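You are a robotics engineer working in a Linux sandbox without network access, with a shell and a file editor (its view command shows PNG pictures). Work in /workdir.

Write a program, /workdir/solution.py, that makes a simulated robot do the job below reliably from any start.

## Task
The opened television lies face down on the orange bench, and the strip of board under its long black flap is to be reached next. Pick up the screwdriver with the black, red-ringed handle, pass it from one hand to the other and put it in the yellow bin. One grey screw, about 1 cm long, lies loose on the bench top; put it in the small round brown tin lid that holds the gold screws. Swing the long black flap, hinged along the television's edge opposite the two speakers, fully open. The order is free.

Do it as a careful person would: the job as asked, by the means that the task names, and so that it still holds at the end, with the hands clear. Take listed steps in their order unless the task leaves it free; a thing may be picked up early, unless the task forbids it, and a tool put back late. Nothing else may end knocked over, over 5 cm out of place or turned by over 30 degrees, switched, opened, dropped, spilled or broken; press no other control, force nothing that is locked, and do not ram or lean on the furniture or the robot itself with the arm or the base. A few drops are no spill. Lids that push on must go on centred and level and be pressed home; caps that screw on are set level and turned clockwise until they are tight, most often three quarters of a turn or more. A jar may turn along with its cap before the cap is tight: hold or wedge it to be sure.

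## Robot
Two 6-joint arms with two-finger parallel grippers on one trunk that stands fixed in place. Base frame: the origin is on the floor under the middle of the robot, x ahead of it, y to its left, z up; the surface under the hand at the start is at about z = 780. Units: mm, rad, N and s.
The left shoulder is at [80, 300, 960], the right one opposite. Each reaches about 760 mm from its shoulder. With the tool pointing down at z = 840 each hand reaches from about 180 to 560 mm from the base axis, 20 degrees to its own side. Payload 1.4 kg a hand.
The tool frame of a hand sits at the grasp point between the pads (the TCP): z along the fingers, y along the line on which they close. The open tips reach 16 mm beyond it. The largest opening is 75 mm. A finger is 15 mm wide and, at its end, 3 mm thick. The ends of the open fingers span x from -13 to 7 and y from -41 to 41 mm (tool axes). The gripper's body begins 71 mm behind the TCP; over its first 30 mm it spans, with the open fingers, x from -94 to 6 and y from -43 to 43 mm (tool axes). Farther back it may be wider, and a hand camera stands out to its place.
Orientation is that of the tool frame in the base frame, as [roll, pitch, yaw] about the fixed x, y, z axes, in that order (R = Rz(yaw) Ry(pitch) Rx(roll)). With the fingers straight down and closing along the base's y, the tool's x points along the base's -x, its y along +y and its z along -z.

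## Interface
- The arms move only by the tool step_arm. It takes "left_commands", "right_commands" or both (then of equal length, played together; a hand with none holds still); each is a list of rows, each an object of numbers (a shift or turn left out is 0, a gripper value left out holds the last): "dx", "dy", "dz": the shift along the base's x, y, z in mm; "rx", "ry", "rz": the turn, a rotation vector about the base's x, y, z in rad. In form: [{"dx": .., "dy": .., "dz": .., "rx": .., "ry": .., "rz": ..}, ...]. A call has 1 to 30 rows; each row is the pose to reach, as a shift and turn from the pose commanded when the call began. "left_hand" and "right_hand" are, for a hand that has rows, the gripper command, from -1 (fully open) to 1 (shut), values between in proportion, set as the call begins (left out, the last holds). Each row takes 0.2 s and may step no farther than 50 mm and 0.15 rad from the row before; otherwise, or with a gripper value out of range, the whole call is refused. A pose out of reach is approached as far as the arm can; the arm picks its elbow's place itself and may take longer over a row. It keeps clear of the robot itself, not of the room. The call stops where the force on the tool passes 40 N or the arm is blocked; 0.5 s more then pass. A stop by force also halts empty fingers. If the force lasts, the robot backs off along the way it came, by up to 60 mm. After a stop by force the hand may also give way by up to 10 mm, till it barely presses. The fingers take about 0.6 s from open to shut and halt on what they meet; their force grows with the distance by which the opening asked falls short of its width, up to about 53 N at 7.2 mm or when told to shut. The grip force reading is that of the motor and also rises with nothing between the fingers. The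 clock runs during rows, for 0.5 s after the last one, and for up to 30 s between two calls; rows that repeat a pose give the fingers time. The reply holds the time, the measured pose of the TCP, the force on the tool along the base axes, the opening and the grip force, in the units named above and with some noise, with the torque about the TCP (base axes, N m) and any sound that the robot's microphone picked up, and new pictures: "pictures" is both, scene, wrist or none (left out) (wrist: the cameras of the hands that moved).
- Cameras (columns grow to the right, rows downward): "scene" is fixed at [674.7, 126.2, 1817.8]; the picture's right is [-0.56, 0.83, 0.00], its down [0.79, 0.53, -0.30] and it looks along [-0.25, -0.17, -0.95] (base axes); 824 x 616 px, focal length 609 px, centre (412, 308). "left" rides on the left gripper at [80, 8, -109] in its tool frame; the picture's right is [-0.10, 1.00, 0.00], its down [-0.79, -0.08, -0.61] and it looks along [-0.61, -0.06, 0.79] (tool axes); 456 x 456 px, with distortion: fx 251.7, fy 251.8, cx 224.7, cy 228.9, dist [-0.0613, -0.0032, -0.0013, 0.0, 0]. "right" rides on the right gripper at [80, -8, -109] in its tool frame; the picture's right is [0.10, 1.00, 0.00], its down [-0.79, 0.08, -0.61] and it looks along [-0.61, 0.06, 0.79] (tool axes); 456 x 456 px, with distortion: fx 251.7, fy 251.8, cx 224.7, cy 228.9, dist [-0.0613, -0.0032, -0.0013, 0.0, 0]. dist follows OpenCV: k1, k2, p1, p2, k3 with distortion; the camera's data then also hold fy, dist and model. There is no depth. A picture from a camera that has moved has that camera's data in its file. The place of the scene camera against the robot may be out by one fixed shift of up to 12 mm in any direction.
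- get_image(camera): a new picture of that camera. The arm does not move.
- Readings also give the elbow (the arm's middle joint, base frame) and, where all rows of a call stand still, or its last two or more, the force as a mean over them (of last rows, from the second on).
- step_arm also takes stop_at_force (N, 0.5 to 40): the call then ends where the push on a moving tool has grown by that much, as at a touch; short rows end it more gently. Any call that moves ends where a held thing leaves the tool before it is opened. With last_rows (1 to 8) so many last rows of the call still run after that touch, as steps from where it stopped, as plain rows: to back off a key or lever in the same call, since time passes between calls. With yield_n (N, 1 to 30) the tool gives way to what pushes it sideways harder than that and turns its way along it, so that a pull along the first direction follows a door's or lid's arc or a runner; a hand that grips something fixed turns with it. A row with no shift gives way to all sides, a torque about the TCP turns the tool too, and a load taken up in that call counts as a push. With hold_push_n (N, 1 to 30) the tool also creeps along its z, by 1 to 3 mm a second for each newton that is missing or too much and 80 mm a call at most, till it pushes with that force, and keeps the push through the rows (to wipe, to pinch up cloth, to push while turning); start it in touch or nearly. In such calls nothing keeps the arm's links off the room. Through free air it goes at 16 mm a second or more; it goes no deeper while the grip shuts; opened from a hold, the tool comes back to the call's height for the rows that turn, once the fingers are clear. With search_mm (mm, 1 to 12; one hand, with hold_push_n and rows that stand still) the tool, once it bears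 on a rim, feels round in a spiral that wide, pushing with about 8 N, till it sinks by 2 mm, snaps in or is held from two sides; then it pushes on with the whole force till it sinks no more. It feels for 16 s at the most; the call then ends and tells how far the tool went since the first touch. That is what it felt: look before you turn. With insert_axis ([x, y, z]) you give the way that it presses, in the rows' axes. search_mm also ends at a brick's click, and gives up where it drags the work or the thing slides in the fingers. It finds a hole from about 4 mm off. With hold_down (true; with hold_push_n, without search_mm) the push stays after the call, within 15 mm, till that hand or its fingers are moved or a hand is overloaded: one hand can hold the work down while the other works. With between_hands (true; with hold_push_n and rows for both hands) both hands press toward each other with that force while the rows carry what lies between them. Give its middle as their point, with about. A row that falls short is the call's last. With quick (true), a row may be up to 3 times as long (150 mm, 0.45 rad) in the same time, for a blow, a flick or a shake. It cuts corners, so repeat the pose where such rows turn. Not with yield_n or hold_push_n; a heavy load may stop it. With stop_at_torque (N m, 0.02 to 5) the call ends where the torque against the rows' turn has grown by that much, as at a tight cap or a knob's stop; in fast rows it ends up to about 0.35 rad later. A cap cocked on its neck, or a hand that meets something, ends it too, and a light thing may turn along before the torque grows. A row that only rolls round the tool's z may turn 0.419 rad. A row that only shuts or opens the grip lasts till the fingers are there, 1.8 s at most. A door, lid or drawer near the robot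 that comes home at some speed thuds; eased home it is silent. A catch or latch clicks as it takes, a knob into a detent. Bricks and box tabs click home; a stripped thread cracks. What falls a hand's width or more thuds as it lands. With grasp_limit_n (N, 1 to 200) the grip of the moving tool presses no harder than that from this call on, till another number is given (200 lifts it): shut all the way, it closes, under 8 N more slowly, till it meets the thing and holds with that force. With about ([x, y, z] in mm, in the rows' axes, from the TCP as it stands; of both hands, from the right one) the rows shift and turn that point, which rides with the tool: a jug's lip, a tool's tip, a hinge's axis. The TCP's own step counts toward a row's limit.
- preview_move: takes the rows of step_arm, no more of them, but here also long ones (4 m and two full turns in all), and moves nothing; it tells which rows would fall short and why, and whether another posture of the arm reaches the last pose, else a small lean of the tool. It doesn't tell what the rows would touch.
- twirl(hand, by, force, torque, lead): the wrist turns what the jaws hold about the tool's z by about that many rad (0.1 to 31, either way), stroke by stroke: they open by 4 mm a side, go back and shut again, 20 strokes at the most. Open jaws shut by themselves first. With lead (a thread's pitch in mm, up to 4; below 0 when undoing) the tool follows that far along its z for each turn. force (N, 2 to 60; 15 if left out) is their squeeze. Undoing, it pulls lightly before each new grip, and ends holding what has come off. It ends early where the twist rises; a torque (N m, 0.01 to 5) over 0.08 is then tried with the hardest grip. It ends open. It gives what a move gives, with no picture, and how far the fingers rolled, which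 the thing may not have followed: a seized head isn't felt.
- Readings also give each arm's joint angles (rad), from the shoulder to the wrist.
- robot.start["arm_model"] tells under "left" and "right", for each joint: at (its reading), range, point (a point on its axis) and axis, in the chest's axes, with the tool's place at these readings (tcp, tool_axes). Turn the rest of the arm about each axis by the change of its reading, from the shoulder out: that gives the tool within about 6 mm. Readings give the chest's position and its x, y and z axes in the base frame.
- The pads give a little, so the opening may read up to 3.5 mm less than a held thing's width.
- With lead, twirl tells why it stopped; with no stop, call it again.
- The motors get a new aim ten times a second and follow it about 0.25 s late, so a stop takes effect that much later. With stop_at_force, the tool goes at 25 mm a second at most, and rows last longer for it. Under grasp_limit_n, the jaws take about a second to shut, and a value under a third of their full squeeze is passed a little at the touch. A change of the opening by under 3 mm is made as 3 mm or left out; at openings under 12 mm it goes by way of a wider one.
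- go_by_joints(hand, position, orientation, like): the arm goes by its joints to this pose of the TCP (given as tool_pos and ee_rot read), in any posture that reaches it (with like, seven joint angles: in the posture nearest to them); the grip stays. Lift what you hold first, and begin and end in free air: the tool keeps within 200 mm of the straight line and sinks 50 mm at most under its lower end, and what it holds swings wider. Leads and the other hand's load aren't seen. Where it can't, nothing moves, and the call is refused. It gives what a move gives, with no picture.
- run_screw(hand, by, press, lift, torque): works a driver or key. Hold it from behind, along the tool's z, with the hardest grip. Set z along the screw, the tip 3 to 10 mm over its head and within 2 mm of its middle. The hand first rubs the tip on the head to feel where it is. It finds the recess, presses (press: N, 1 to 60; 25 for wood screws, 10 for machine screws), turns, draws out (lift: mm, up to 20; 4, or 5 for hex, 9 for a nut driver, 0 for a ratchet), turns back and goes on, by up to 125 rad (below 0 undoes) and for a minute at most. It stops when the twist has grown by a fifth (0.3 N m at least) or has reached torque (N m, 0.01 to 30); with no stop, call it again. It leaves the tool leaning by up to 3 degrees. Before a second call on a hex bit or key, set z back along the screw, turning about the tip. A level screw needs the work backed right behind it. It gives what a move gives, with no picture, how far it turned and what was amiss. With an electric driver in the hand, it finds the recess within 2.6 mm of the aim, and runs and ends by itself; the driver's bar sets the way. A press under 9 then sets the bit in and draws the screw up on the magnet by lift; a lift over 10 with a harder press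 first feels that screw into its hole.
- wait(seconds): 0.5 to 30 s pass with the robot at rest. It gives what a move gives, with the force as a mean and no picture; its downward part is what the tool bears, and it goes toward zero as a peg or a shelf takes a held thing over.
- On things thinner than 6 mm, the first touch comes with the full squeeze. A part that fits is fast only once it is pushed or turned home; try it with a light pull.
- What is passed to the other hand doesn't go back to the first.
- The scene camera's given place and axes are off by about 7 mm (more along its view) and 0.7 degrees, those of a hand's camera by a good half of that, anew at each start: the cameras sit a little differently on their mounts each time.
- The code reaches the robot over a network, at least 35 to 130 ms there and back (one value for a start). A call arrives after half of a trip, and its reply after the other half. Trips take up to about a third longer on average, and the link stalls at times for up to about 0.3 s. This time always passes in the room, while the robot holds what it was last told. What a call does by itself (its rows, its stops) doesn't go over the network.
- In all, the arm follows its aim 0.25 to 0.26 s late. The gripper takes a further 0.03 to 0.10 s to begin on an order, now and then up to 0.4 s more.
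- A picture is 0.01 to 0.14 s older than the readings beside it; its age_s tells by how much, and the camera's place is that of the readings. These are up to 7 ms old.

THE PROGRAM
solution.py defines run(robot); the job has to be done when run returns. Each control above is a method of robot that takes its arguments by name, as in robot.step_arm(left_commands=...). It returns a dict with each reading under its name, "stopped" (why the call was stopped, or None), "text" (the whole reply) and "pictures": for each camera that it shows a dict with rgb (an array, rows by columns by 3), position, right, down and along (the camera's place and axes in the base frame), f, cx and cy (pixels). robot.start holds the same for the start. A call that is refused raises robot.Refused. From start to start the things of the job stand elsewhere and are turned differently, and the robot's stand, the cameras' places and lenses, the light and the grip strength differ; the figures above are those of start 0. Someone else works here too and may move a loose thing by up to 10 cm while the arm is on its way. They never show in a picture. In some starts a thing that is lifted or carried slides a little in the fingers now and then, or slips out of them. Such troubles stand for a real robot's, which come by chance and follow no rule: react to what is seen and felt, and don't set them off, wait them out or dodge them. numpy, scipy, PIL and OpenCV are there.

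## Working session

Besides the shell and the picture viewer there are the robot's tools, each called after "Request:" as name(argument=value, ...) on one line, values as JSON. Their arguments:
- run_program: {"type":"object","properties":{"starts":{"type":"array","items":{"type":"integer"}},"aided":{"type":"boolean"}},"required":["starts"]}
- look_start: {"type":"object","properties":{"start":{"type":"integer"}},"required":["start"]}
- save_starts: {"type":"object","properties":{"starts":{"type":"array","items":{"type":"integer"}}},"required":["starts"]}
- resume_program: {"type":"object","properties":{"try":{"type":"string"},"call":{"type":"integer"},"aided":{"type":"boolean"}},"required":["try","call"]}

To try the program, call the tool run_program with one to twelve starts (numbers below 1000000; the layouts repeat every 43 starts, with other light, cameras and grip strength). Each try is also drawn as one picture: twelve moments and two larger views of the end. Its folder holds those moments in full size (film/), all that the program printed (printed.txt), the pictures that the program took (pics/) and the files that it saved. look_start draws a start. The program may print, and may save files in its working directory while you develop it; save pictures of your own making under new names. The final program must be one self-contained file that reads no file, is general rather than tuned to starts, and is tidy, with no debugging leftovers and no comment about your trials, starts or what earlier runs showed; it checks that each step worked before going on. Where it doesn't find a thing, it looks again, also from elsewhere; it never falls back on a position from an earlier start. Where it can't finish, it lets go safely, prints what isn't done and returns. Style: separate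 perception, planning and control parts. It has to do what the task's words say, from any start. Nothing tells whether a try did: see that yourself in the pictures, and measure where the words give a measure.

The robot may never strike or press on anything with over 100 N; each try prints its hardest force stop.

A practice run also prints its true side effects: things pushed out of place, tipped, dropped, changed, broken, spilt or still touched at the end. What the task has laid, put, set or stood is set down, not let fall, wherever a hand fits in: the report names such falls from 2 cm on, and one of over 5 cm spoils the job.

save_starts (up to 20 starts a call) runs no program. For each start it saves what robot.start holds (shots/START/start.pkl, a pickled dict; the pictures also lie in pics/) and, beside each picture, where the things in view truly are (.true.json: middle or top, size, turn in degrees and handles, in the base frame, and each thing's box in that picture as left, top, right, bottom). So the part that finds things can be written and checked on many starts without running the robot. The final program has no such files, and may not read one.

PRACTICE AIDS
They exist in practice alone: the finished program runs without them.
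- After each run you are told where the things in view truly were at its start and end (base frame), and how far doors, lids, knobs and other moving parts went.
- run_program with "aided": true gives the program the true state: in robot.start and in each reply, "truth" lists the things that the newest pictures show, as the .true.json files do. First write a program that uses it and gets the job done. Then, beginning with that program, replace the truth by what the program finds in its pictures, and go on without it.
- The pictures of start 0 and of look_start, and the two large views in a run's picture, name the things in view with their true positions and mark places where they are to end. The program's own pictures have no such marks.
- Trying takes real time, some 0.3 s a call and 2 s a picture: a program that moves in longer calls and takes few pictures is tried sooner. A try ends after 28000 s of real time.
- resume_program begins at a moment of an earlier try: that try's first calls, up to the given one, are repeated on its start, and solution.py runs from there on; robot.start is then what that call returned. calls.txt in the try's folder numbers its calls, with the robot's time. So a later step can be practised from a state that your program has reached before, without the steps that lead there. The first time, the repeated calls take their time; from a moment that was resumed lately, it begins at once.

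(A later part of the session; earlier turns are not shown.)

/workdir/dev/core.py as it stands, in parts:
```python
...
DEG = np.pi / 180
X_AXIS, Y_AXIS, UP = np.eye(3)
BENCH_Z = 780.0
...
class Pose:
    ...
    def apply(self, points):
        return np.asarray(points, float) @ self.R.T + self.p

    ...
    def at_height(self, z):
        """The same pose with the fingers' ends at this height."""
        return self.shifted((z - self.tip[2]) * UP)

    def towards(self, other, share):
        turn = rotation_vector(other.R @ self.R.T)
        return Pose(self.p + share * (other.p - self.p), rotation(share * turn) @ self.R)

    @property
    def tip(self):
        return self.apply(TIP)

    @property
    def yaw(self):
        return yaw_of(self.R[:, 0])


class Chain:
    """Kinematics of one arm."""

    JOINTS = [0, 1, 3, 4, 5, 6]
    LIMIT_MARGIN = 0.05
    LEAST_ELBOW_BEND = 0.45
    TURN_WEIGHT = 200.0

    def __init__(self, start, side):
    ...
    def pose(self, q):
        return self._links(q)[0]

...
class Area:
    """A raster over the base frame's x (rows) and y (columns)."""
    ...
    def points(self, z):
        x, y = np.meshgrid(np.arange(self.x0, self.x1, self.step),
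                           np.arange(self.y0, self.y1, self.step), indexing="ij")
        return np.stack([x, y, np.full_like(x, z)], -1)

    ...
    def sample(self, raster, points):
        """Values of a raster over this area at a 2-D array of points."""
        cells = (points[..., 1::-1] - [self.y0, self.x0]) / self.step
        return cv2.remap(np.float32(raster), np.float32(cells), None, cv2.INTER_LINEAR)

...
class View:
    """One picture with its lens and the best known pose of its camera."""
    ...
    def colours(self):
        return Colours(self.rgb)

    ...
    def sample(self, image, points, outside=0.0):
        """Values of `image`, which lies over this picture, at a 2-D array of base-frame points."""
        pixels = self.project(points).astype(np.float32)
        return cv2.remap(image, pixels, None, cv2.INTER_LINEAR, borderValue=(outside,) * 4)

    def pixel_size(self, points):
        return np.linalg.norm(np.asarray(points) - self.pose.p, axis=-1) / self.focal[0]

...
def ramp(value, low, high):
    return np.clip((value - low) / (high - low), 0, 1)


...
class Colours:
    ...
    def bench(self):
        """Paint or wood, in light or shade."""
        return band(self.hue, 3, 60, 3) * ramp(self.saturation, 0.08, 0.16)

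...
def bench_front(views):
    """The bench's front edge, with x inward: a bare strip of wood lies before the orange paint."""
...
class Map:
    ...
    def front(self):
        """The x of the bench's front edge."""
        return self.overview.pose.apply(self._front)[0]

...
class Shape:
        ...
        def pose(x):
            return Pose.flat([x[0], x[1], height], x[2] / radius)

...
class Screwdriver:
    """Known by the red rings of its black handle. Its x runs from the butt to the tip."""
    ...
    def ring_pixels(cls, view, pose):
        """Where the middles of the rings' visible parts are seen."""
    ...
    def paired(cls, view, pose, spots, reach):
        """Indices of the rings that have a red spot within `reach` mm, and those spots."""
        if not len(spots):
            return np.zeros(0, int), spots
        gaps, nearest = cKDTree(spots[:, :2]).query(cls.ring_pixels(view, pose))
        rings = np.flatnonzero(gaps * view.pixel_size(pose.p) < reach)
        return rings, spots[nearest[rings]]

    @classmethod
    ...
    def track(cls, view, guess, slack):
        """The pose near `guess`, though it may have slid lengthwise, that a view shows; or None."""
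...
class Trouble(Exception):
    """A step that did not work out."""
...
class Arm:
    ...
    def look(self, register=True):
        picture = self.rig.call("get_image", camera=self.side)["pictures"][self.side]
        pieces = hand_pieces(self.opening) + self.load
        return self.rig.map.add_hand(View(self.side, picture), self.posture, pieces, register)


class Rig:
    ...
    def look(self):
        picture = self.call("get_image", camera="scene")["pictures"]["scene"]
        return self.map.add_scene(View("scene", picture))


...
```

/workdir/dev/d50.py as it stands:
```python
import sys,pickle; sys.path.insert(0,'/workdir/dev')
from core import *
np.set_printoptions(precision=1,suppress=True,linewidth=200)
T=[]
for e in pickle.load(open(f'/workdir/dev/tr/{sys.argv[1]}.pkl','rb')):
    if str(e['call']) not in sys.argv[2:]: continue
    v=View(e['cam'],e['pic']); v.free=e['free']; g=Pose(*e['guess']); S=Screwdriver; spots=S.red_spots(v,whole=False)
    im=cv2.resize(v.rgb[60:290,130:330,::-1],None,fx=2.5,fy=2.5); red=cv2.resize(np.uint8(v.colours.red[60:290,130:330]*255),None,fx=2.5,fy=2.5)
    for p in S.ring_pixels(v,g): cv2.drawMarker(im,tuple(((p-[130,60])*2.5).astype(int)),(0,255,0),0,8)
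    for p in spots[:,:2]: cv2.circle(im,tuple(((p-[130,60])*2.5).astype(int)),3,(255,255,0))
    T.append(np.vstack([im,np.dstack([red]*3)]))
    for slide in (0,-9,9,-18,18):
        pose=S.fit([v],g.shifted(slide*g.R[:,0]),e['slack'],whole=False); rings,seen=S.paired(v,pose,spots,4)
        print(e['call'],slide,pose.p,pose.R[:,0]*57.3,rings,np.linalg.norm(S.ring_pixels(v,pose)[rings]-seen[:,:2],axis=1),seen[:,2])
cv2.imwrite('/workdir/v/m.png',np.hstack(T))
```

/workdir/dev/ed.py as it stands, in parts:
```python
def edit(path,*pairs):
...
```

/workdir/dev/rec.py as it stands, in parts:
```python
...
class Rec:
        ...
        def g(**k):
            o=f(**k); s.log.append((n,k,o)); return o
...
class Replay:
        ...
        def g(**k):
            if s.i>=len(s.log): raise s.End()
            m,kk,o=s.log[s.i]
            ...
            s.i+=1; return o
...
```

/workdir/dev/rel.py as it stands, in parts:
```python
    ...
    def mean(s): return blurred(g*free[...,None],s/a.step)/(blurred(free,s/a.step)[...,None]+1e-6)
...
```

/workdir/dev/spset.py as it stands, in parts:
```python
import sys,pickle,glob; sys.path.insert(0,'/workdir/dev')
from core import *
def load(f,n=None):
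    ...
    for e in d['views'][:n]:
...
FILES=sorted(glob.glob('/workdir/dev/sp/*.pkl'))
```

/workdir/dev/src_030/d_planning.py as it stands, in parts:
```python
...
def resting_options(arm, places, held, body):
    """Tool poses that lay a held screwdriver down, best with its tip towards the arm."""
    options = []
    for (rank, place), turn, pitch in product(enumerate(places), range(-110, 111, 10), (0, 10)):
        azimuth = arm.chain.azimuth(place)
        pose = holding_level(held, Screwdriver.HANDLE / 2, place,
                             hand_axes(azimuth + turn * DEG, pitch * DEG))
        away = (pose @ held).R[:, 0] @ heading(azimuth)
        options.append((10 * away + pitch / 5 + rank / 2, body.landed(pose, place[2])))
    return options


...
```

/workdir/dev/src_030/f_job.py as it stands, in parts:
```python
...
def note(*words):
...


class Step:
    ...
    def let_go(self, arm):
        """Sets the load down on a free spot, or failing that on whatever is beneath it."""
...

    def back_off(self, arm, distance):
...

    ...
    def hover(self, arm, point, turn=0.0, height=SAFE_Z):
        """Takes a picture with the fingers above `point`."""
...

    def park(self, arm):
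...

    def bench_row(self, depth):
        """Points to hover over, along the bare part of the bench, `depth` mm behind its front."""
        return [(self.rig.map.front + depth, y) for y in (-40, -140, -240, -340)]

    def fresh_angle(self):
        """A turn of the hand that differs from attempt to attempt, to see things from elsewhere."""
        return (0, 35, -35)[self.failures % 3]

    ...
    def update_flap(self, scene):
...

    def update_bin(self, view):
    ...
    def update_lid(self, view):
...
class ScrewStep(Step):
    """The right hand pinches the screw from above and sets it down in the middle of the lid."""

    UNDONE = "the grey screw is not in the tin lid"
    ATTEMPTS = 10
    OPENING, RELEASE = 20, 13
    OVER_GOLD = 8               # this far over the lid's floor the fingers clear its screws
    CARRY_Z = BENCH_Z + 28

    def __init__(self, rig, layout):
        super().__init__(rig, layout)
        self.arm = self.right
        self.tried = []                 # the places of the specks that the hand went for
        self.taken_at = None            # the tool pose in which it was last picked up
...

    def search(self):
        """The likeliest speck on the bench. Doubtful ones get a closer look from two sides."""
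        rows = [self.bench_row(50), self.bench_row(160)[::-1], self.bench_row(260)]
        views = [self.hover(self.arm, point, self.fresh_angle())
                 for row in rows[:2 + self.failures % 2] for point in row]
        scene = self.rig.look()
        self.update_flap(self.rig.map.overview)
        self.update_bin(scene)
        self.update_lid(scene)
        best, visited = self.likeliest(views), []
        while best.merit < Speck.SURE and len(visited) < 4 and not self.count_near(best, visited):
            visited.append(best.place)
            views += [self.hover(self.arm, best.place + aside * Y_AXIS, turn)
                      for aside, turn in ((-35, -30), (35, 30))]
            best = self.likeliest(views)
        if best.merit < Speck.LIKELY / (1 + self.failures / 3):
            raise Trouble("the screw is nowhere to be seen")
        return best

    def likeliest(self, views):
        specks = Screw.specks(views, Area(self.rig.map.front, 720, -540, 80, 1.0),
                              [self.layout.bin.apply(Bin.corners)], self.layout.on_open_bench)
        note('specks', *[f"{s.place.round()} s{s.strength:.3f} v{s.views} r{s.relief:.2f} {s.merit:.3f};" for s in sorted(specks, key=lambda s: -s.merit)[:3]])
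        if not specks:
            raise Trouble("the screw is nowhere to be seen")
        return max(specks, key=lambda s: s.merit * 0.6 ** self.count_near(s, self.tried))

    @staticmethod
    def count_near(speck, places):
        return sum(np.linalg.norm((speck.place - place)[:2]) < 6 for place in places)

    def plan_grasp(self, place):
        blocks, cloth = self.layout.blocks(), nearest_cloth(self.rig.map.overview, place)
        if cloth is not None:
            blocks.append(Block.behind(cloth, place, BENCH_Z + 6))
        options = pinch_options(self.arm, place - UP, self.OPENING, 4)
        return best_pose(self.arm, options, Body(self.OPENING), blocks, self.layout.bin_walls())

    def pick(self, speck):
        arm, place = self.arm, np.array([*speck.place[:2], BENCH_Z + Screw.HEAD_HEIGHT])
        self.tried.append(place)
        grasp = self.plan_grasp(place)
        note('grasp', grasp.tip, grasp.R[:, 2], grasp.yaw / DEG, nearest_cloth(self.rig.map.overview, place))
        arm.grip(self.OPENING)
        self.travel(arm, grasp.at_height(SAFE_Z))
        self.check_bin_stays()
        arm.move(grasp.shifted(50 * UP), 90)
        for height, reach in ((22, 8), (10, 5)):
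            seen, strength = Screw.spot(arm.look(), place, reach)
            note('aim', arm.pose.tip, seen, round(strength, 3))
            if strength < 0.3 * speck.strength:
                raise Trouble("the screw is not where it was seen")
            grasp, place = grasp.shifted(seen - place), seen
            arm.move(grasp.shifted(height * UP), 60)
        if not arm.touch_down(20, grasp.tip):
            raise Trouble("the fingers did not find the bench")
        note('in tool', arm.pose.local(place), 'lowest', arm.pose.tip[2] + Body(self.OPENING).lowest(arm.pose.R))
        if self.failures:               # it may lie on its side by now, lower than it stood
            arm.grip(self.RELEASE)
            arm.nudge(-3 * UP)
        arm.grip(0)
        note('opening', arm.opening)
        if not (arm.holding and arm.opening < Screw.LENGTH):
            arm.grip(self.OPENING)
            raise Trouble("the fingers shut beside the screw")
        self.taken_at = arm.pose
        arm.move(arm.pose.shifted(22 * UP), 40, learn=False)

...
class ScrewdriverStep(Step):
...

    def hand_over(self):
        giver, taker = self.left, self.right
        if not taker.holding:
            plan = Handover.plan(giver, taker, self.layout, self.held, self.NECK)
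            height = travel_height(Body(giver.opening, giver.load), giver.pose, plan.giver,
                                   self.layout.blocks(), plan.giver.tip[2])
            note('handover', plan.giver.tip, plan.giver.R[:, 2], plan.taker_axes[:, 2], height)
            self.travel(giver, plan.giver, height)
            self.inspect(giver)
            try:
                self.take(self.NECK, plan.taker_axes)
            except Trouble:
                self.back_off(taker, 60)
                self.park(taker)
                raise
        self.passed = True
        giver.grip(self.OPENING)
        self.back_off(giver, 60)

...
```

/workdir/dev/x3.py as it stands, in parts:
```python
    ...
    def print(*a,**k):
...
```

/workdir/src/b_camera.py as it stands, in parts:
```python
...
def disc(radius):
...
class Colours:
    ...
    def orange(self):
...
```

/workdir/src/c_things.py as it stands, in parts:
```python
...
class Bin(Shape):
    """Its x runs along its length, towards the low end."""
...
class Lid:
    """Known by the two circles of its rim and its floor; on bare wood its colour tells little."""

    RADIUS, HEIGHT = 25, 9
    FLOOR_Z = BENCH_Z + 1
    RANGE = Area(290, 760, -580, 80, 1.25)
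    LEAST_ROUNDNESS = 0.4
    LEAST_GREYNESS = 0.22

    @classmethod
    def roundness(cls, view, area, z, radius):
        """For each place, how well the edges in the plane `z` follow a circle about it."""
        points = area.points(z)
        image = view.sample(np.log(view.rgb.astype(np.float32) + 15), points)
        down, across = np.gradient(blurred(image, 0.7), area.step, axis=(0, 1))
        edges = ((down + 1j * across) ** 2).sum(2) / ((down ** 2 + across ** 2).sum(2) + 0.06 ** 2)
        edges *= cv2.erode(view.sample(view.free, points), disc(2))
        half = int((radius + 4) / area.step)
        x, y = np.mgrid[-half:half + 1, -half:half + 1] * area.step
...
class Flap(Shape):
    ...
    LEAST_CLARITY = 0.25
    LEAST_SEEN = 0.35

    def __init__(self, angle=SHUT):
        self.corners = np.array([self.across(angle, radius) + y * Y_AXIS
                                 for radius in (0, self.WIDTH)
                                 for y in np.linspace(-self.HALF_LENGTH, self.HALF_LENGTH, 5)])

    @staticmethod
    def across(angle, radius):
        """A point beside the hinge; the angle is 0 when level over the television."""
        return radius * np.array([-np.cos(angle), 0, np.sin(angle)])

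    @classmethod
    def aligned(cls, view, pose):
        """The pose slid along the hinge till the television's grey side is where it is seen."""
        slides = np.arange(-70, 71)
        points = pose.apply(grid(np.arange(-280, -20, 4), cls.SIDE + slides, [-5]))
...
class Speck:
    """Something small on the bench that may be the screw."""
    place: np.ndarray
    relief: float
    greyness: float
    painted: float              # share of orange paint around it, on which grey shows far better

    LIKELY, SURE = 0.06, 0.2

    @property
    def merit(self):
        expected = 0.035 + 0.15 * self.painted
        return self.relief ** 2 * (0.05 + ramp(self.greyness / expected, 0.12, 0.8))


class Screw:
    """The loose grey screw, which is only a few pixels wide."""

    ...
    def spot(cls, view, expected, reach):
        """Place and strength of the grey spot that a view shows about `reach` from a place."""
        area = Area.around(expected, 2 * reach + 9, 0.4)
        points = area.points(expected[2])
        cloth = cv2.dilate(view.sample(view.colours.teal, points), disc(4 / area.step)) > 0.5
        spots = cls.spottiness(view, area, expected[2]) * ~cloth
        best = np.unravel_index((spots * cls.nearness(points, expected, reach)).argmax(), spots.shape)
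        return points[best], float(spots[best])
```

View /workdir/v/m.png

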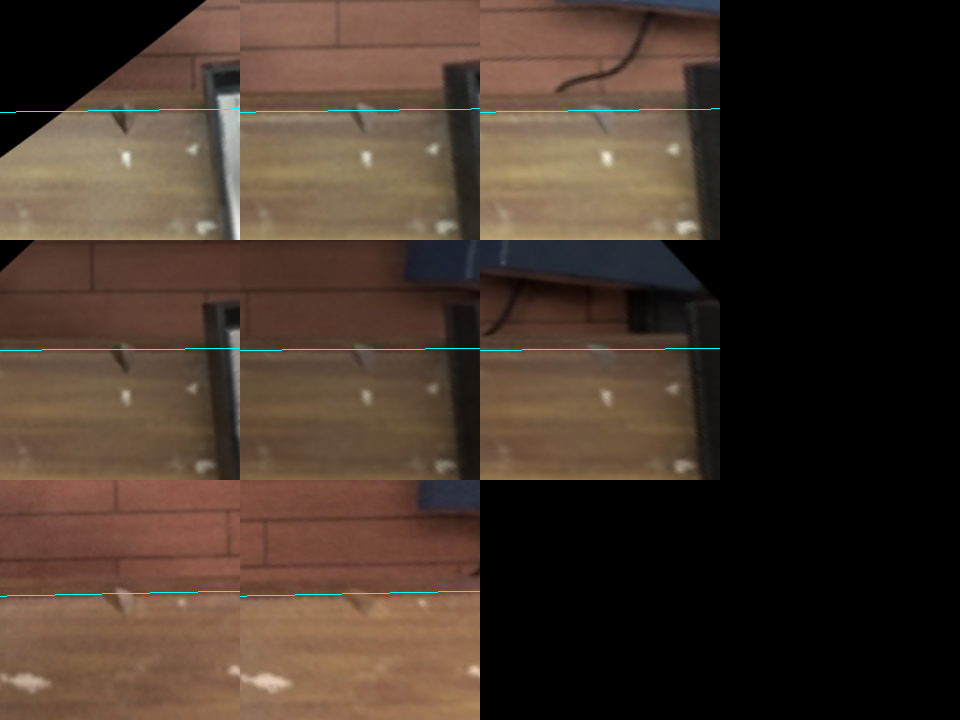

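```bash
cd /workdir; cat > /tmp/e3.py <<'E'
import sys; sys.path.insert(0,'/workdir/dev')
from ed import edit
edit('f_job.py',
(('    def bench_row(self, depth):','    def fresh_angle'),'''    def bench_row(self, depth, count=4):
        """Points to hover over, along the bare part of the bench, `depth` mm behind its front."""
        return [(self.rig.map.front + depth, y) for y in np.linspace(-40, -340, count)]

'''),
(('    def search(self):','    def plan_grasp(self, place):'),'''    def search(self):
        """The likeliest speck on the bench. Doubtful ones get a closer look from two sides."""
        rows = [self.bench_row(50, 6), self.bench_row(160)[::-1], self.bench_row(260)]
        views = [self.hover(self.arm, point, self.fresh_angle())
                 for row in rows[:2 + self.failures % 2] for point in row]
        scene = self.rig.look()
        self.update_flap(self.rig.map.overview)
        self.update_bin(scene)
        self.update_lid(scene)
        specks, visited = self.ranked_specks(views), []
        while specks and len(visited) < self.CLOSER_LOOKS:
            enough = Speck.LIKELY if specks[0].count_near(visited) else Speck.SURE
            doubtful = [speck.place for speck in specks if not speck.count_near(visited)]
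            if self.promise(specks[0]) > enough or not doubtful:
                break
            visited.append(doubtful[0])
            views += [self.hover(self.arm, doubtful[0] + aside * Y_AXIS, turn)
                      for aside, turn in ((-35, -30), (35, 30))]
            specks = self.ranked_specks(views)
        if not specks or specks[0].merit < Speck.LIKELY / (1 + self.failures):
            raise Trouble("the screw is nowhere to be seen")
        return specks[0]

    def promise(self, speck):
        """A speck promises less each time that the hand has gone for it in vain."""
        return speck.merit * 0.4 ** speck.count_near(self.tried)

    def ranked_specks(self, views):
        layout = self.layout
        specks = Screw.specks(views, [layout.bin.apply(Bin.corners)], layout.on_open_bench)
        note('specks', *[f"{s.place.round()} r{s.relief:.2f} g{s.greyness:.3f} p{s.painted:.1f} {s.merit:.3f};" for s in sorted(specks, key=lambda s: -self.promise(s))[:3]])
        return sorted(specks, key=self.promise, reverse=True)

'''),
('''    ATTEMPTS = 10
    OPENING, RELEASE = 20, 13''','''    ATTEMPTS, CLOSER_LOOKS = 10, 5
    OPENING, RELEASE = 20, 13'''),
('((22, 8), (10, 5))','((22, 4), (10, 2))'),
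('0.3 * speck.strength','0.3 * speck.greyness'))
edit('c_things.py',
('''        return self.relief ** 2 * (0.05 + ramp(self.greyness / expected, 0.12, 0.8))
''','''        return self.relief ** 2 * (0.05 + ramp(self.greyness / expected, 0.12, 0.8))

    def count_near(self, places):
        return sum(np.linalg.norm((self.place - place)[:2]) < 8 for place in places)
'''),
('''    LIKELY, SURE = 0.06, 0.2
''','''    LIKELY, SURE = 0.08, 0.2
'''),
('''    @classmethod
    def nearness(cls, points, place, reach):''','''    @staticmethod
    def nearness(points, place, reach):'''),
('''        best = np.unravel_index((spots * cls.nearness(points, expected, reach)).argmax(), spots.shape)
''','''        rating = spots * cls.nearness(points, expected, reach)
        best = np.unravel_index(rating.argmax(), rating.shape)
'''))
E
python3 /tmp/e3.py; dev/build.sh dev/x3.py; cd dev; cat > d59.py <<'E'
"bench front from the scene camera alone against the hand views"
from spset import *
import re
D=[]
for f in FILES:
    V,L,A,t=load(f,8); run=f.split('/')[-1][:-4]; log=pickle.load(open(f'/workdir/runs/{run}/log.pkl','rb')) if len(D)<0 else None
    D.append((run,bench_front(V).p[0]-A.x0))
print(np.percentile([d[1] for d in D],[0,10,50,90,100]))
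for f in sorted(glob.glob('/workdir/shots/*/start.pkl'),key=lambda f:int(f.split('/')[-2])):
    s=pickle.load(open(f,'rb')); v=View('scene',s['pictures']['scene']); e=bench_front([v])
    area=Area(200,560,-600,-40,2.0); share=v.sample(v.colours.orange,area.points(BENCH_Z)).mean(1); row=ndimage.gaussian_filter1d(share,3,order=1).argmax()
    print('%s:%.0f/%.0f'%(f.split('/')[-2],e.p[0]-(200+2*row-72),e.yaw/DEG),end=' ')
E
OMP_NUM_THREADS=1 python3 d59.py
```

```text
[-8.25401206 -4.20906483 -0.13420896  2.73317121  4.31871752]
0:-1/0 1:-1/1 2:-1/0 3:0/-0 4:2/0 5:0/-0 6:0/0 7:-2/-1 8:-1/0 9:-2/-0 10:0/-0 11:0/0 12:-1/0 13:0/-1 14:0/0 15:0/-1 16:-1/0 17:0/-0 18:1/0 19:-1/0 20:-1/-0 21:2/1 22:0/0 23:-1/0 24:-1/0 25:-1/0 26:-2/-0 27:-1/0 28:-1/-0 29:0/-0 
```

```bash
cd /workdir/dev; OMP_NUM_THREADS=1 python3 d50.py 031_start37 96 94 90 92; python3 - <<'E'
import pickle
for e in pickle.load(open('/workdir/dev/tr/031_start37.pkl','rb'))[:14]: print(e['call'],e['cam'],e['slack'],e['guess'][0].round(),e['got'] and e['got'][0].round())
E
cat > d60.py <<'E'
import sys,pickle,glob; sys.path.insert(0,'/workdir/dev')
from core import *
for f in sorted(glob.glob('/workdir/dev/tr/*.pkl')):
    R=[];F=[]
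    for e in pickle.load(open(f,'rb'))[:9]:
        v=View(e['cam'],e['pic']); v.free=e['free']; c=v.colours; red=c.red; r,g,b=cv2.split(c.rgb); q=(b-g)/(r-g+1e-6)
        lab,n=ndimage.label(red>0.3); sz=ndimage.sum(red,lab,range(1,n+1))
        if e['got']:
            for x,y in Screwdriver.ring_pixels(v,Pose(*e['got'])).round().astype(int):
                if 0<=x<456 and 0<=y<456 and lab[y,x] and sz[lab[y,x]-1]<900: R.append(np.median(q[lab==lab[y,x]]))
        for k in np.flatnonzero(sz>1500): F.append(np.median(q[lab==k+1]))
    print(f[-13:-4],'ring',np.percentile(R,[0,50,100]).round(2),'big',np.round(F,2)[:6])
E
OMP_NUM_THREADS=1 python3 d60.py
```

```text
96 0 [-11.8  -3.3  12.6] [ 52.2   0.  -23.6] [1] [0.2] [18.9]
96 -9 [-14.5  -3.8  17.2] [ 51.8   0.  -24.5] [1] [0.3] [18.9]
96 9 [-2.6 -7.  28.7] [ 34.    5.5 -45.8] [0 1 2] [0.6 0.6 5.9] [18.9 18.9 18.9]
96 -18 [-19.9  -7.6  42.8] [ 34.1   0.4 -46.1] [2] [0.7] [18.9]
96 18 [11.8 -4.2  6.6] [ 50.7   0.4 -26.8] [0] [0.3] [18.9]
82 left [10, 10, 3, 10, 3] [550.  69. 809.] [549.  70. 809.]
84 left [10, 10, 3, 10, 3] [549.  70. 809.] [549.  70. 810.]
93 left [8, 1.5, 5, 1.5, 15] [-14.   0.  18.] [-12.  -2.  16.]
96 left [8, 1.5, 5, 1.5, 15] [-12.  -2.  16.] [-3. -7. 29.]
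100 right [4, 4, 4, 3, 3] [572.  20. 837.] None
105 left [8, 1.5, 5, 1.5, 15] [-3. -7. 29.] [-2. -7. 30.]
108 right [4, 4, 4, 3, 3] [578.  34. 866.] None
112 left [8, 1.5, 5, 1.5, 15] [-2. -7. 30.] [-2. -7. 30.]
115 right [4, 4, 4, 3, 3] [576.  33. 868.] None
119 left [8, 1.5, 5, 1.5, 15] [-2. -7. 30.] [-2. -7. 30.]
122 right [4, 4, 4, 3, 3] [576.  34. 868.] None
126 left [8, 1.5, 5, 1.5, 15] [-2. -7. 30.] [-2. -7. 30.]
129 right [4, 4, 4, 3, 3] [577.  34. 868.] None
133 left [8, 1.5, 5, 1.5, 15] [-2. -7. 30.] [-2. -7. 30.]
_start100 ring [-0.02  0.03  0.06] big [0.13 0.12 0.11 0.35 0.31 0.31]
_start101 ring [0.03 0.07 0.33] big [0.45 0.44 0.42 0.4  0.4  0.4 ]
_start102 ring [-0.11  0.11  0.19] big [0.58 0.58 0.57 0.52 0.44 0.45]
_start104 ring [-0.12  0.05  0.09] big [0.42 0.35 0.3  0.37 0.29 0.38]
_start106 ring [-0.09  0.02  0.09] big [0.47 0.47 0.46 0.4  0.25 0.25]
5_start72 ring [-0.04  0.01  0.04] big [0.31 0.22 0.25 0.3  0.24 0.24]
5_start88 ring [-0.13  0.06  0.09] big [0.5  0.49 0.49 0.51 0.41 0.41]
5_start89 ring [-0.12 -0.01  0.02] big [ 0.   -0.01 -0.01  0.26  0.24  0.23]
5_start90 ring [-0.18 -0.01  0.03] big [0.3  0.29 0.29 0.27 0.37 0.37]
5_start91 ring [-0.19  0.02  0.04] big [0.38 0.38 0.38 0.28 0.31 0.28]
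5_start93 ring [0.04 0.1  0.18] big [0.52 0.52 0.52 0.48 0.44 0.44]
5_start99 ring [-0.02  0.02  0.05] big [0.3  0.24 0.24 0.33 0.29 0.29]
_start103 ring [-0.15  0.11  0.25] big [0.32 0.31 0.28 0.39 0.25 0.58]
_start105 ring [-0.02  0.01  0.05] big [0.33 0.25 0.25 0.32 0.41 0.33]
_start108 ring [-0.18  0.05  0.13] big [0.13 0.1  0.11 0.3  0.46 0.47]
8_start86 ring [0.05 0.07 0.1 ] big [0.52 0.51 0.52 0.51 0.44 0.44]
8_start87 ring [0.05 0.08 0.15] big [0.54 0.54 0.54 0.49 0.49 0.49]
8_start92 ring [-0.15  0.09  0.14] big [0.43 0.39 0.37 0.41 0.42 0.4 ]
8_start94 ring [-0.07  0.04  0.08] big [0.16 0.14 0.09 0.28 0.38 0.37]
8_start95 ring [-0.    0.04  0.1 ] big [0.19 0.26 0.14 0.33 0.4  0.41]
8_start96 ring [0.08 0.12 0.29] big [0.49 0.4  0.38 0.4  0.39 0.48]
8_start97 ring [-0.07 -0.02  0.01] big [0.32 0.29 0.3  0.24 0.24 0.24]
1_start37 ring [-0.01  0.01  0.03] big [0.17 0.22 0.28 0.32 0.33 0.3 ]
```

View /workdir/v/m.png

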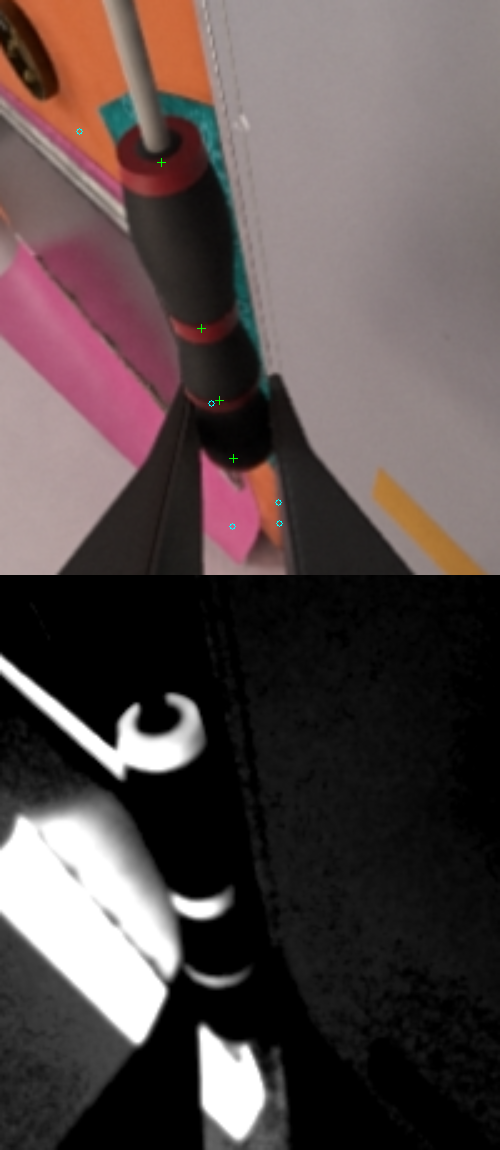

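```bash
cd /workdir/dev; sed -i 's|r,g,b=cv2.split(c.rgb); q=|m=(c.saturation<0.3)\&(c.brightness>0.4); w=np.median(c.rgb[m],0); r,g,b=cv2.split(c.rgb/w); q=|; s|\[:6\])|[:9])|' d60.py; OMP_NUM_THREADS=1 python3 d60.py
```

```text
_start100 ring [-0.01  0.04  0.07] big [0.22 0.11 0.13 0.38 0.37 0.35 0.36 0.35 0.47]
_start101 ring [-0.07  0.05  0.36] big [0.44 0.42 0.39 0.38 0.38 0.36 0.37 0.36 0.41]
_start102 ring [-0.2   0.06  0.11] big [0.5  0.47 0.46 0.41 0.39 0.37 0.38 0.36 0.53]
_start104 ring [-0.14  0.04  0.07] big [0.41 0.31 0.26 0.37 0.32 0.42 0.35 0.34 0.34]
_start106 ring [-0.05  0.05  0.08] big [0.44 0.43 0.41 0.39 0.31 0.32 0.33 0.49 0.59]
5_start72 ring [-0.    0.03  0.05] big [0.38 0.27 0.31 0.37 0.33 0.33 0.33 0.33 0.47]
5_start88 ring [-0.1   0.06  0.22] big [0.5  0.49 0.49 0.44 0.45 0.46 0.44 0.43 0.62]
5_start89 ring [-0.05  0.03  0.05] big [0.31 0.27 0.27 0.38 0.38 0.38 0.37 0.36 0.45]
5_start90 ring [-0.17  0.03  0.05] big [0.45 0.44 0.44 0.4  0.47 0.46 0.36 0.36]
5_start91 ring [-0.11  0.03  0.15] big [0.42 0.41 0.41 0.35 0.39 0.33 0.32 0.33 0.32]
5_start93 ring [0.02 0.06 0.31] big [0.43 0.41 0.41 0.39 0.38 0.36 0.38 0.37 0.66]
5_start99 ring [-0.01  0.04  0.09] big [0.36 0.29 0.3  0.38 0.36 0.34 0.34 0.34 0.48]
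_start103 ring [-0.18  0.06  0.21] big [0.28 0.19 0.15 0.37 0.2  0.45 0.36 0.37 0.36]
_start105 ring [0.   0.04 0.17] big [0.45 0.37 0.36 0.39 0.46 0.37 0.36 0.55 0.51]
_start108 ring [-0.27  0.05  0.07] big [0.23 0.21 0.23 0.36 0.35 0.35 0.34 0.43]
8_start86 ring [-0.01  0.06  0.08] big [0.48 0.45 0.46 0.42 0.4  0.38 0.4  0.38 0.54]
8_start87 ring [0.03 0.06 0.09] big [0.49 0.48 0.47 0.42 0.41 0.42 0.42 0.4 ]
8_start92 ring [-0.26  0.05  0.08] big [0.3  0.18 0.15 0.38 0.37 0.38 0.35 0.36 0.35]
8_start94 ring [-0.1   0.04  0.11] big [0.27 0.26 0.26 0.38 0.38 0.35 0.37 0.35 0.52]
8_start95 ring [0.02 0.05 0.12] big [0.5  0.5  0.48 0.43 0.42 0.42 0.42 0.41]
8_start96 ring [0.03 0.06 0.09] big [0.43 0.23 0.07 0.37 0.33 0.34 0.33 0.34 0.33]
8_start97 ring [-0.    0.03  0.08] big [0.49 0.47 0.49 0.37 0.37 0.36 0.37 0.36 0.87]
1_start37 ring [-0.01  0.03  0.06] big [0.37 0.48 0.5  0.38 0.4  0.43 0.4  0.48 0.4 ]
```

```bash
cd /workdir; cat > /tmp/e4.py <<'E'
import sys; sys.path.insert(0,'/workdir/dev')
from ed import edit
edit('b_camera.py',
('''    @property
    def red(self):
        red, green, blue = cv2.split(self.rgb / self.light)
        return ramp(red - green - 2.5 * np.maximum(green - blue, 0), 0.04, 0.3)
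''','''    @property
    def cast(self):
        """The colour that grey things have in this picture."""
        greys = self.rgb[(self.saturation < 0.3) & (self.brightness > 0.4)]
        cast = np.median(np.vstack([greys, np.ones((1000, 3))]), 0)
        return np.float32(np.clip(cast / cast[1], 0.8, 1.25))

    @property
    def pink(self):
        red, green, blue = cv2.split(self.rgb / self.cast)
        return ramp((blue - green) / np.maximum(red - green, 0.01), 0.15, 0.27)

    @property
    def red(self):
        red, green, blue = cv2.split(self.rgb / self.light)
        return ramp(red - green - 2.5 * np.maximum(green - blue, 0), 0.04, 0.3) * (1 - self.pink)
'''))
edit('c_things.py',
('''        """Indices of the rings that have a red spot within `reach` mm, and those spots."""
        if not len(spots):
            return np.zeros(0, int), spots
        gaps, nearest = cKDTree(spots[:, :2]).query(cls.ring_pixels(view, pose))
        rings = np.flatnonzero(gaps * view.pixel_size(pose.p) < reach)
        return rings, spots[nearest[rings]]
''','''        """Indices of the rings that have a spot of their own within `reach` mm, and the spots."""
        gaps = np.linalg.norm(cls.ring_pixels(view, pose)[:, None] - spots[:, :2], axis=2)
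        gaps = np.minimum(gaps * view.pixel_size(pose.p), reach)
        rings, chosen = optimize.linear_sum_assignment(gaps)
        near = gaps[rings, chosen] < reach
        return rings[near], spots[chosen[near]]
'''))
E
python3 /tmp/e4.py; dev/build.sh dev/x3.py; cd dev; cat > d61.py <<'E'
"track as in src against what the logged runs got"
import sys,pickle,glob; sys.path.insert(0,'/workdir/dev')
from core import *
for f in sorted(glob.glob('/workdir/dev/tr/*.pkl')):
    out=[]
    for e in pickle.load(open(f,'rb'))[:9]:
        v=View(e['cam'],e['pic']); v.free=e['free']; p=Screwdriver.track(v,Pose(*e['guess']),e['slack']); g=e['got'] and Pose(*e['got'])
        if p is None: out.append('None' if g is None else 'LOST'); continue
        r=''.join(map(str,Screwdriver.last[0])); ends=[[16,0,0],[70,0,0]]
        d=np.linalg.norm(p.apply(ends)-g.apply(ends),axis=1).max() if g else -1
        out.append(f"{r}"+(f"({e['call']}:{d:.0f})" if abs(d)>1 else ''))
    print(f[-13:-4],*out)
E
OMP_NUM_THREADS=1 python3 d61.py
```

```text
_start100 0123 0123 123 123 0123 0123 123 0123 0123
_start101 0123 0123 123 123 0123 0123 123 0123 0123(109:3)
_start102 0123 0123 123 123 0123 0123 123 0123 0123
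_start104 0123 0123 123 123 0123 0123 0123 0123 3
_start106 0123 0123 123 123 0123 0123 123 0123 0123(116:2)
5_start72 0123 0123 123 123 0123 0123 123 123 0123(116:3)
5_start88 0123 0123 123 123 0123 123 123 123 0123(116:2)
5_start89 0123 0123 123 123 0123 123 123 0123 0123
5_start90 0123 0123 123 123 0123 123 123 0123 0123(114:2)
5_start91 0123 0123 123 123 0123 123 123 123 0123
5_start93 0123 0123 123 123 0123 123 123 0123 023(122:6)
5_start99 0123 0123 123 123 123 123 123 13 0123
_start103 0123 0123 123 123 0123 123 123 0123 023
_start105 0123 0123 123 123 0123 123 123 0123 123
_start108 0123 0123 123 123 0123 123 123 0123 0123
8_start86 0123 0123 123 123 123 123 123 013 123
8_start87 0123 0123 123 0123(97:2) 0123 123 123 123 0123
8_start92 0123 0123 123 123 0123 123 0123 0123 0123
8_start94 0123 0123 123 123 0123 0123 0123 0123 0123
8_start95 0123 0123 123 123 0123 123 123 123 0123
8_start96 0123 0123 123 123 0123 123 123 123 123
8_start97 0123 0123 123 123 0123 123 123 0123 123
1_start37 0123 0123 123 12(96:17) None 13(105:4) None 0 None
```

```bash
cd /workdir/dev; OMP_NUM_THREADS=1 python3 d50.py 031_start37 96; cp ../v/m.png /tmp/m1.png; OMP_NUM_THREADS=1 python3 d50.py 025_start93 122 | head -2;  cp ../v/m.png /tmp/m2.png; c=$(python3 -c "
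import pickle;print(pickle.load(open('tr/025_start104.pkl','rb'))[8]['call'])"); OMP_NUM_THREADS=1 python3 d50.py 025_start104 $c | head -2; python3 -c "
import cv2,numpy as np
cv2.imwrite('/workdir/v/m.png',cv2.resize(np.hstack([cv2.imread(f) for f in ('/tmp/m1.png','/tmp/m2.png','/workdir/v/m.png')]),None,fx=.7,fy=.7))"
```

```text
96 0 [-12.5  -3.5  15.1] [ 51.5   0.4 -25.2] [1 2] [0.7 0.3] [18.9 22.3]
96 -9 [-15.2  -3.8  17.6] [ 52.1   0.3 -23.8] [1 2] [0.7 0.2] [18.9 22.3]
96 9 [-9.6 -3.1 12.5] [ 50.8   0.5 -26.5] [1 2] [0.8 0.4] [18.9 22.3]
96 -18 [-30.7  -2.8  22.3] [ 50.6  -0.2 -26.8] [2] [0.2] [18.9]
96 18 [ 9.4 -4.3 10.3] [ 49.4   1.1 -29.1] [0 1] [0.9 0.3] [18.9 22.3]
122 0 [-63.6  -0.8  33.9] [ 51.8   0.3 -24.5] [0 2 3] [1.5 2.3 0.3] [15.4  9.6 22.4]
122 -9 [-67.4  -0.7  37.2] [ 52.3   0.4 -23.5] [0 2 3] [1.6 2.3 0.4] [15.4  9.6 22.4]
114 0 [-64.    1.4  36.4] [ 52.1  -0.7 -23.9] [3] [0.1] [23.1]
114 -9 [-69.9   1.8  37.7] [ 53.5  -0.6 -20.6] [3] [0.] [23.1]
```

View /workdir/v/m.png

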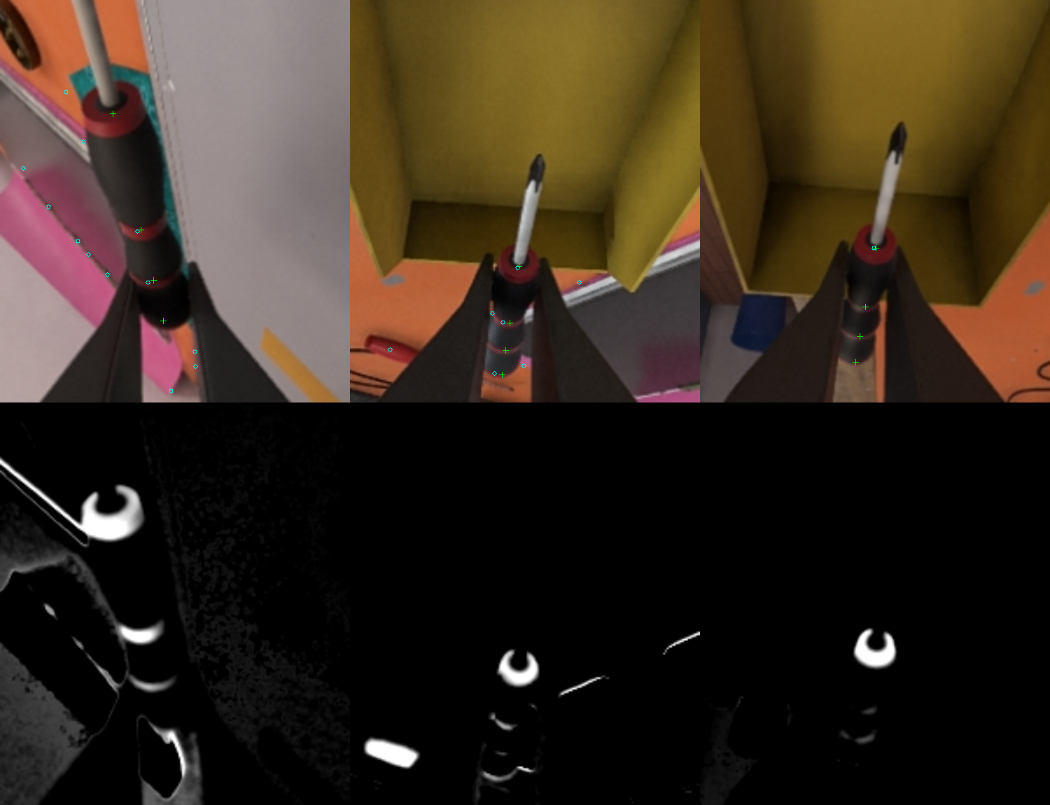

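```bash
cd /workdir; cat > /tmp/e5.py <<'E'
import sys; sys.path.insert(0,'/workdir/dev')
from ed import edit
edit('b_camera.py',
('''        red, green, blue = cv2.split(self.rgb / self.cast)
        return ramp((blue - green) / np.maximum(red - green, 0.01), 0.15, 0.27)
''','''        """With its fringe, which looks red where it meets orange."""
        red, green, blue = cv2.split(self.rgb / self.cast / self.light)
        return cv2.dilate(ramp(blue - green - 0.15 * (red - green), 0.01, 0.04)
                          * ramp(red - green, 0.08, 0.14), disc(2))
'''))
edit('f_job.py',
('''            except Trouble:
                self.back_off(taker, 60)
                self.park(taker)
                raise
''','''            except Trouble:
                self.back_off(taker, 60)
                self.park(taker)
                if self.failures % 2 and giver.holding:
                    self.let_go(giver)
                raise
'''),
('''    def hand_over(self):
''','''    def hand_over(self):
        """At every other failure the screwdriver is set down, to be picked up anew."""
'''))
edit('d_planning.py',
('''    for (rank, place), turn, pitch in product(enumerate(places), range(-110, 111, 10), (0, 10)):
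''','''    for (rank, place), turn, pitch in product(enumerate(places), range(-110, 111, 10),
                                              (-30, -15, 0, 10, 30)):
'''),
('10 * away + pitch / 5 + rank / 2','10 * away + (pitch / 7) ** 2 + rank / 2'))
E
python3 /tmp/e5.py; dev/build.sh dev/x3.py; cd dev; OMP_NUM_THREADS=1 python3 d61.py; ls; 
```

```text
_start100 0123 0123 123 123 0123 0123 123 0123 0123
_start101 0123 0123 123 123 0123 0123 123 0123 0123(109:4)
_start102 0123 0123 123 123 0123 0123 123 0123 0123
_start104 0123 0123 123 0123(96:11) 0123 0123 0123 0123 3
_start106 0123 0123 123 123 0123 0123 123 0123 123(116:4)
5_start72 0123 0123 123 123 0123 0123 123 123 0123(116:5)
5_start88 0123 0123 123 123 0123 123 123 123 0123(116:2)
5_start89 0123 0123 123 123 0123 123 123 0123 0123
5_start90 0123 0123 123 123 0123 123 123 0123 0123(114:3)
5_start91 0123 0123 123 123(94:3) 0123 123 123 123 0123
5_start93 0123 0123 123 123 0123 123 123 0123 0123
5_start99 0123 0123 123 123 123 123 123 13 0123(116:4)
_start103 0123 0123 123 0123(102:10) 0123 123 123 0123 0123
_start105 0123 0123 123 123 0123 123 123 0123 123
_start108 0123 0123 123 123 0123 123 123 0123 0123
8_start86 0123 0123 123 123 123 123 123 013 123
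8_start87 0123 0123 123 123(97:3) 0123 123 123 123 0123
8_start92 0123 0123 123 123(101:2) 0123 123 0123 0123 0123
8_start94 0123 0123 123 123(96:1) 0123 0123 0123 0123 0123
8_start95 0123 0123 123 123 0123 123 123 123 0123
8_start96 0123 0123 123 0123(129:8) 0123 123 123 123 123
8_start97 0123 0123 123 123 0123 123 123 0123 123
1_start37 0123 0123 123 012(96:44) None 1(105:4) None 0 None
__pycache__
ba.py
ba2.py
build.sh
cache.py
calls.py
cand0.pkl
cand1.pkl
check.py
core.py
crop.py
d1.py
d10.py
d11.py
d12.py
d13.py
d14.py
d15.py
d16.py
d17.py
d18.py
d19.py
d2.py
d20.py
d21.py
d22.py
d23.py
d24.py
d25.py
d26.py
d27.py
d28.py
d29.py
d3.py
d30.py
d31.py
d32.py
d33.py
d34.py
d35.py
d36.py
d37.py
d38.py
d39.py
d4.py
d40.py
d41.py
d42.py
d43.py
d44.py
d45.py
d46.py
d47.py
d48.py
d49.py
d5.py
d50.py
d51.py
d52.py
d53.py
d54.py
d55.py
d56.py
d57.py
d58.py
d59.py
d6.py
d60.py
d61.py
d7.py
d8.py
d8b.py
d9.py
ed.py
edges.pkl
final.py
geo.py
kin.py
lib.py
lidpics.py
lidset.pkl
lidset.py
lidtop.py
logpic.py
map1.pkl
map15.pkl
map16.pkl
map25.pkl
map2b.pkl
map3.pkl
map7.pkl
map8.pkl
map9.pkl
mont.py
mounts.pkl
queue.txt
rec.py
rel.py
rel2.py
sd
sol_x3.py
solution_030.py
sp
spset.py
sq
src_025
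src_030
summ.sh
sv
sv.py
tab.pkl
tab.py
tr
x1.py
x2.py
x3.py
x4.py
x5.py
x_survey.py
```

```bash
cd /workdir/dev; OMP_NUM_THREADS=1 python3 d50.py 031_start37 96; cp ../v/m.png /tmp/m1.png; OMP_NUM_THREADS=1 python3 d50.py 025_start104 96;  cp ../v/m.png /tmp/m2.png; OMP_NUM_THREADS=1 python3 d50.py 028_start96 129 | head -2; python3 -c "
import cv2,numpy as np
cv2.imwrite('/workdir/v/m.png',cv2.resize(np.hstack([cv2.imread(f) for f in ('/tmp/m1.png','/tmp/m2.png','/workdir/v/m.png')]),None,fx=.7,fy=.7))"
```

```text
96 0 [-17.6  -1.9  16.7] [ 53.3  -1.3 -21. ] [0 1 3] [2.9 3.3 0.2] [ 9.8 18.9 33.8]
96 -9 [-14.1  -1.7  12.3] [ 53.6  -1.2 -20.3] [0 1] [3.2 2.4] [ 9.8 18.9]
96 9 [ 12.    1.2 -16.1] [ 49.9  -4.1 -27.9] [0 1 2] [0.1 1.  0.6] [ 9.8 18.9 92.1]
96 -18 [-26.4  -2.2  26.6] [ 47.2  -1.  -32.5] [0 2] [0.5 0.6] [ 9.8 18.9]
96 18 [ 8.3 -6.3 12.2] [ 44.1  -0.4 -36.6] [0 2] [0.1 0.3] [18.9 92.1]
96 0 [-19.8  -5.9  14.4] [ 55.6   2.3 -13.6] [0 1 2 3] [1.7 4.7 4.1 0.3] [17.4 34.1 21.4 33. ]
96 -9 [-24.6  -3.2   8.9] [57.3  0.6 -2.1] [0 2 3] [0.5 1.  3.2] [ 2.8 21.4 33. ]
96 9 [-17.6  -6.2  12.1] [ 55.1   4.7 -15.1] [0 1 2] [0.6 5.1 1.1] [17.4 34.1 21.4]
96 -18 [-34.6  -4.4  22. ] [ 53.2   0.3 -21.3] [0 2] [0.4 0.1] [ 2.8 34.1]
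96 18 [ 5.9 -1.6  8.8] [ 53.9  -0.2 -19.4] [1] [0.1] [21.4]
129 0 [-18.4  -3.1   6. ] [57.2  1.  -2.7] [0 1 2 3] [1.  4.3 2.6 0.4] [20.  25.7 23.7 33.9]
129 -9 [-21.3  -3.7   8.6] [57.3  1.8  1.4] [0 1 2] [0.5 3.5 0.9] [20.  25.7 23.7]
```

View /workdir/v/m.png

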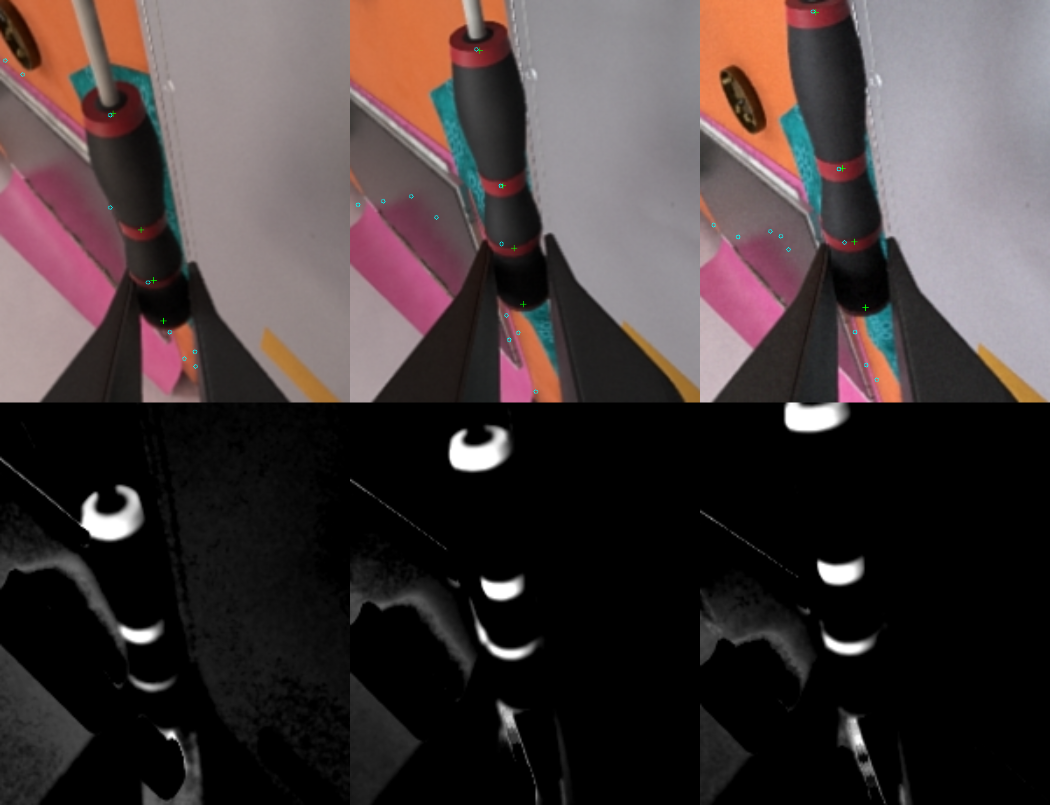

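```bash
cd /workdir/dev; python3 - <<'E'
import pickle,glob,numpy as np
from core import Pose
ends=[[16,0,0],[70,0,0]]
for f in sorted(glob.glob('tr/*.pkl')):
    E=pickle.load(open(f,'rb'))[:9]
    print(f[-12:-4],*['%4.1f'%np.linalg.norm(Pose(*e['got']).apply(ends)-Pose(*e['guess']).apply(ends),axis=1).max() if e['got'] else '  - ' for e in E])
E
grep -h -A1 " handover " ../runs/0[12]*/notes.txt | grep inspect | python3 -c "
import sys,re,numpy as np
D=[]
for l in sys.stdin:
    v=[np.array(list(map(float,m.replace(',',' ').split()))) for m in re.findall(r'\[([^\]]*)\]',l)[:2]]
    if len(v)==2: D.append(np.linalg.norm(v[0]-v[1]))
print(len(D),np.sort(D)[-15:].round(1),np.median(D))"
```

```text
start100  1.4  0.7  2.2  1.9  1.4  1.7  3.0  1.9  2.5
start101  1.3  0.3  1.6  1.4  2.7  3.0  3.2  3.5  4.4
start102  0.9  0.7  1.1  2.4  4.2  5.3  6.1  2.2  0.8
start104  0.8  0.8  1.2  5.2  3.2  3.0  3.0  1.9  1.0
start106  0.9  0.6  1.6  1.4  3.8  6.1  6.4  1.2  5.6
_start72  1.3  0.5  0.4  1.8  2.3  2.6  3.2  0.9  5.8
_start88  0.8  0.6  2.2  1.5  4.7  5.2  4.9  2.8  3.1
_start89  0.9  0.6  1.2  1.6  2.4  3.5  3.7  2.1  3.1
_start90  2.0  0.4  1.4  1.4  3.2  4.3  4.3  2.0  2.5
_start91  1.0  0.5  1.3  1.6  3.2  2.8  2.7  2.8  1.7
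_start93  1.4  0.7  2.9  1.3  1.8  1.7  2.9  1.4  3.0
_start99  1.2  0.5  0.5  1.9  2.4  2.6  2.7  1.5  1.3
start103  0.9  0.7  1.7  1.8  4.2  4.4  4.5  2.8  0.5
start105  0.9  0.4  1.4  1.8  2.8  5.2  5.5  1.7  0.9
start108  2.0  0.5  1.9  1.6  1.2  1.8  2.5  3.7  1.6
_start86  1.1  0.6  0.4  1.6  3.0  3.2  3.8  2.1  1.8
_start87  3.0  0.6  3.2  0.9  3.1  2.2  1.9  2.1  2.0
_start92  0.6  0.5  1.2  1.8  3.9  4.6  4.5  3.1  4.9
_start94  1.6  0.9  5.5  1.7  3.9  4.8  4.5  3.8  3.7
_start95  0.8  0.3  1.4  4.5  3.6  3.7  4.1  1.6  1.7
_start96  1.0  0.8  0.9  1.8  3.1  2.9  2.7  4.4  5.4
_start97  1.4  0.5  0.9  1.7  4.0  4.8  4.8  1.0  6.7
_start37  1.2  0.4  4.6 16.6   -   3.1   -   0.0   - 
60 [2.1 2.1 2.3 2.3 2.4 2.4 2.8 2.9 3.4 3.5 3.5 3.7 4.2 4.4 4.8] 1.8272204438683035
```

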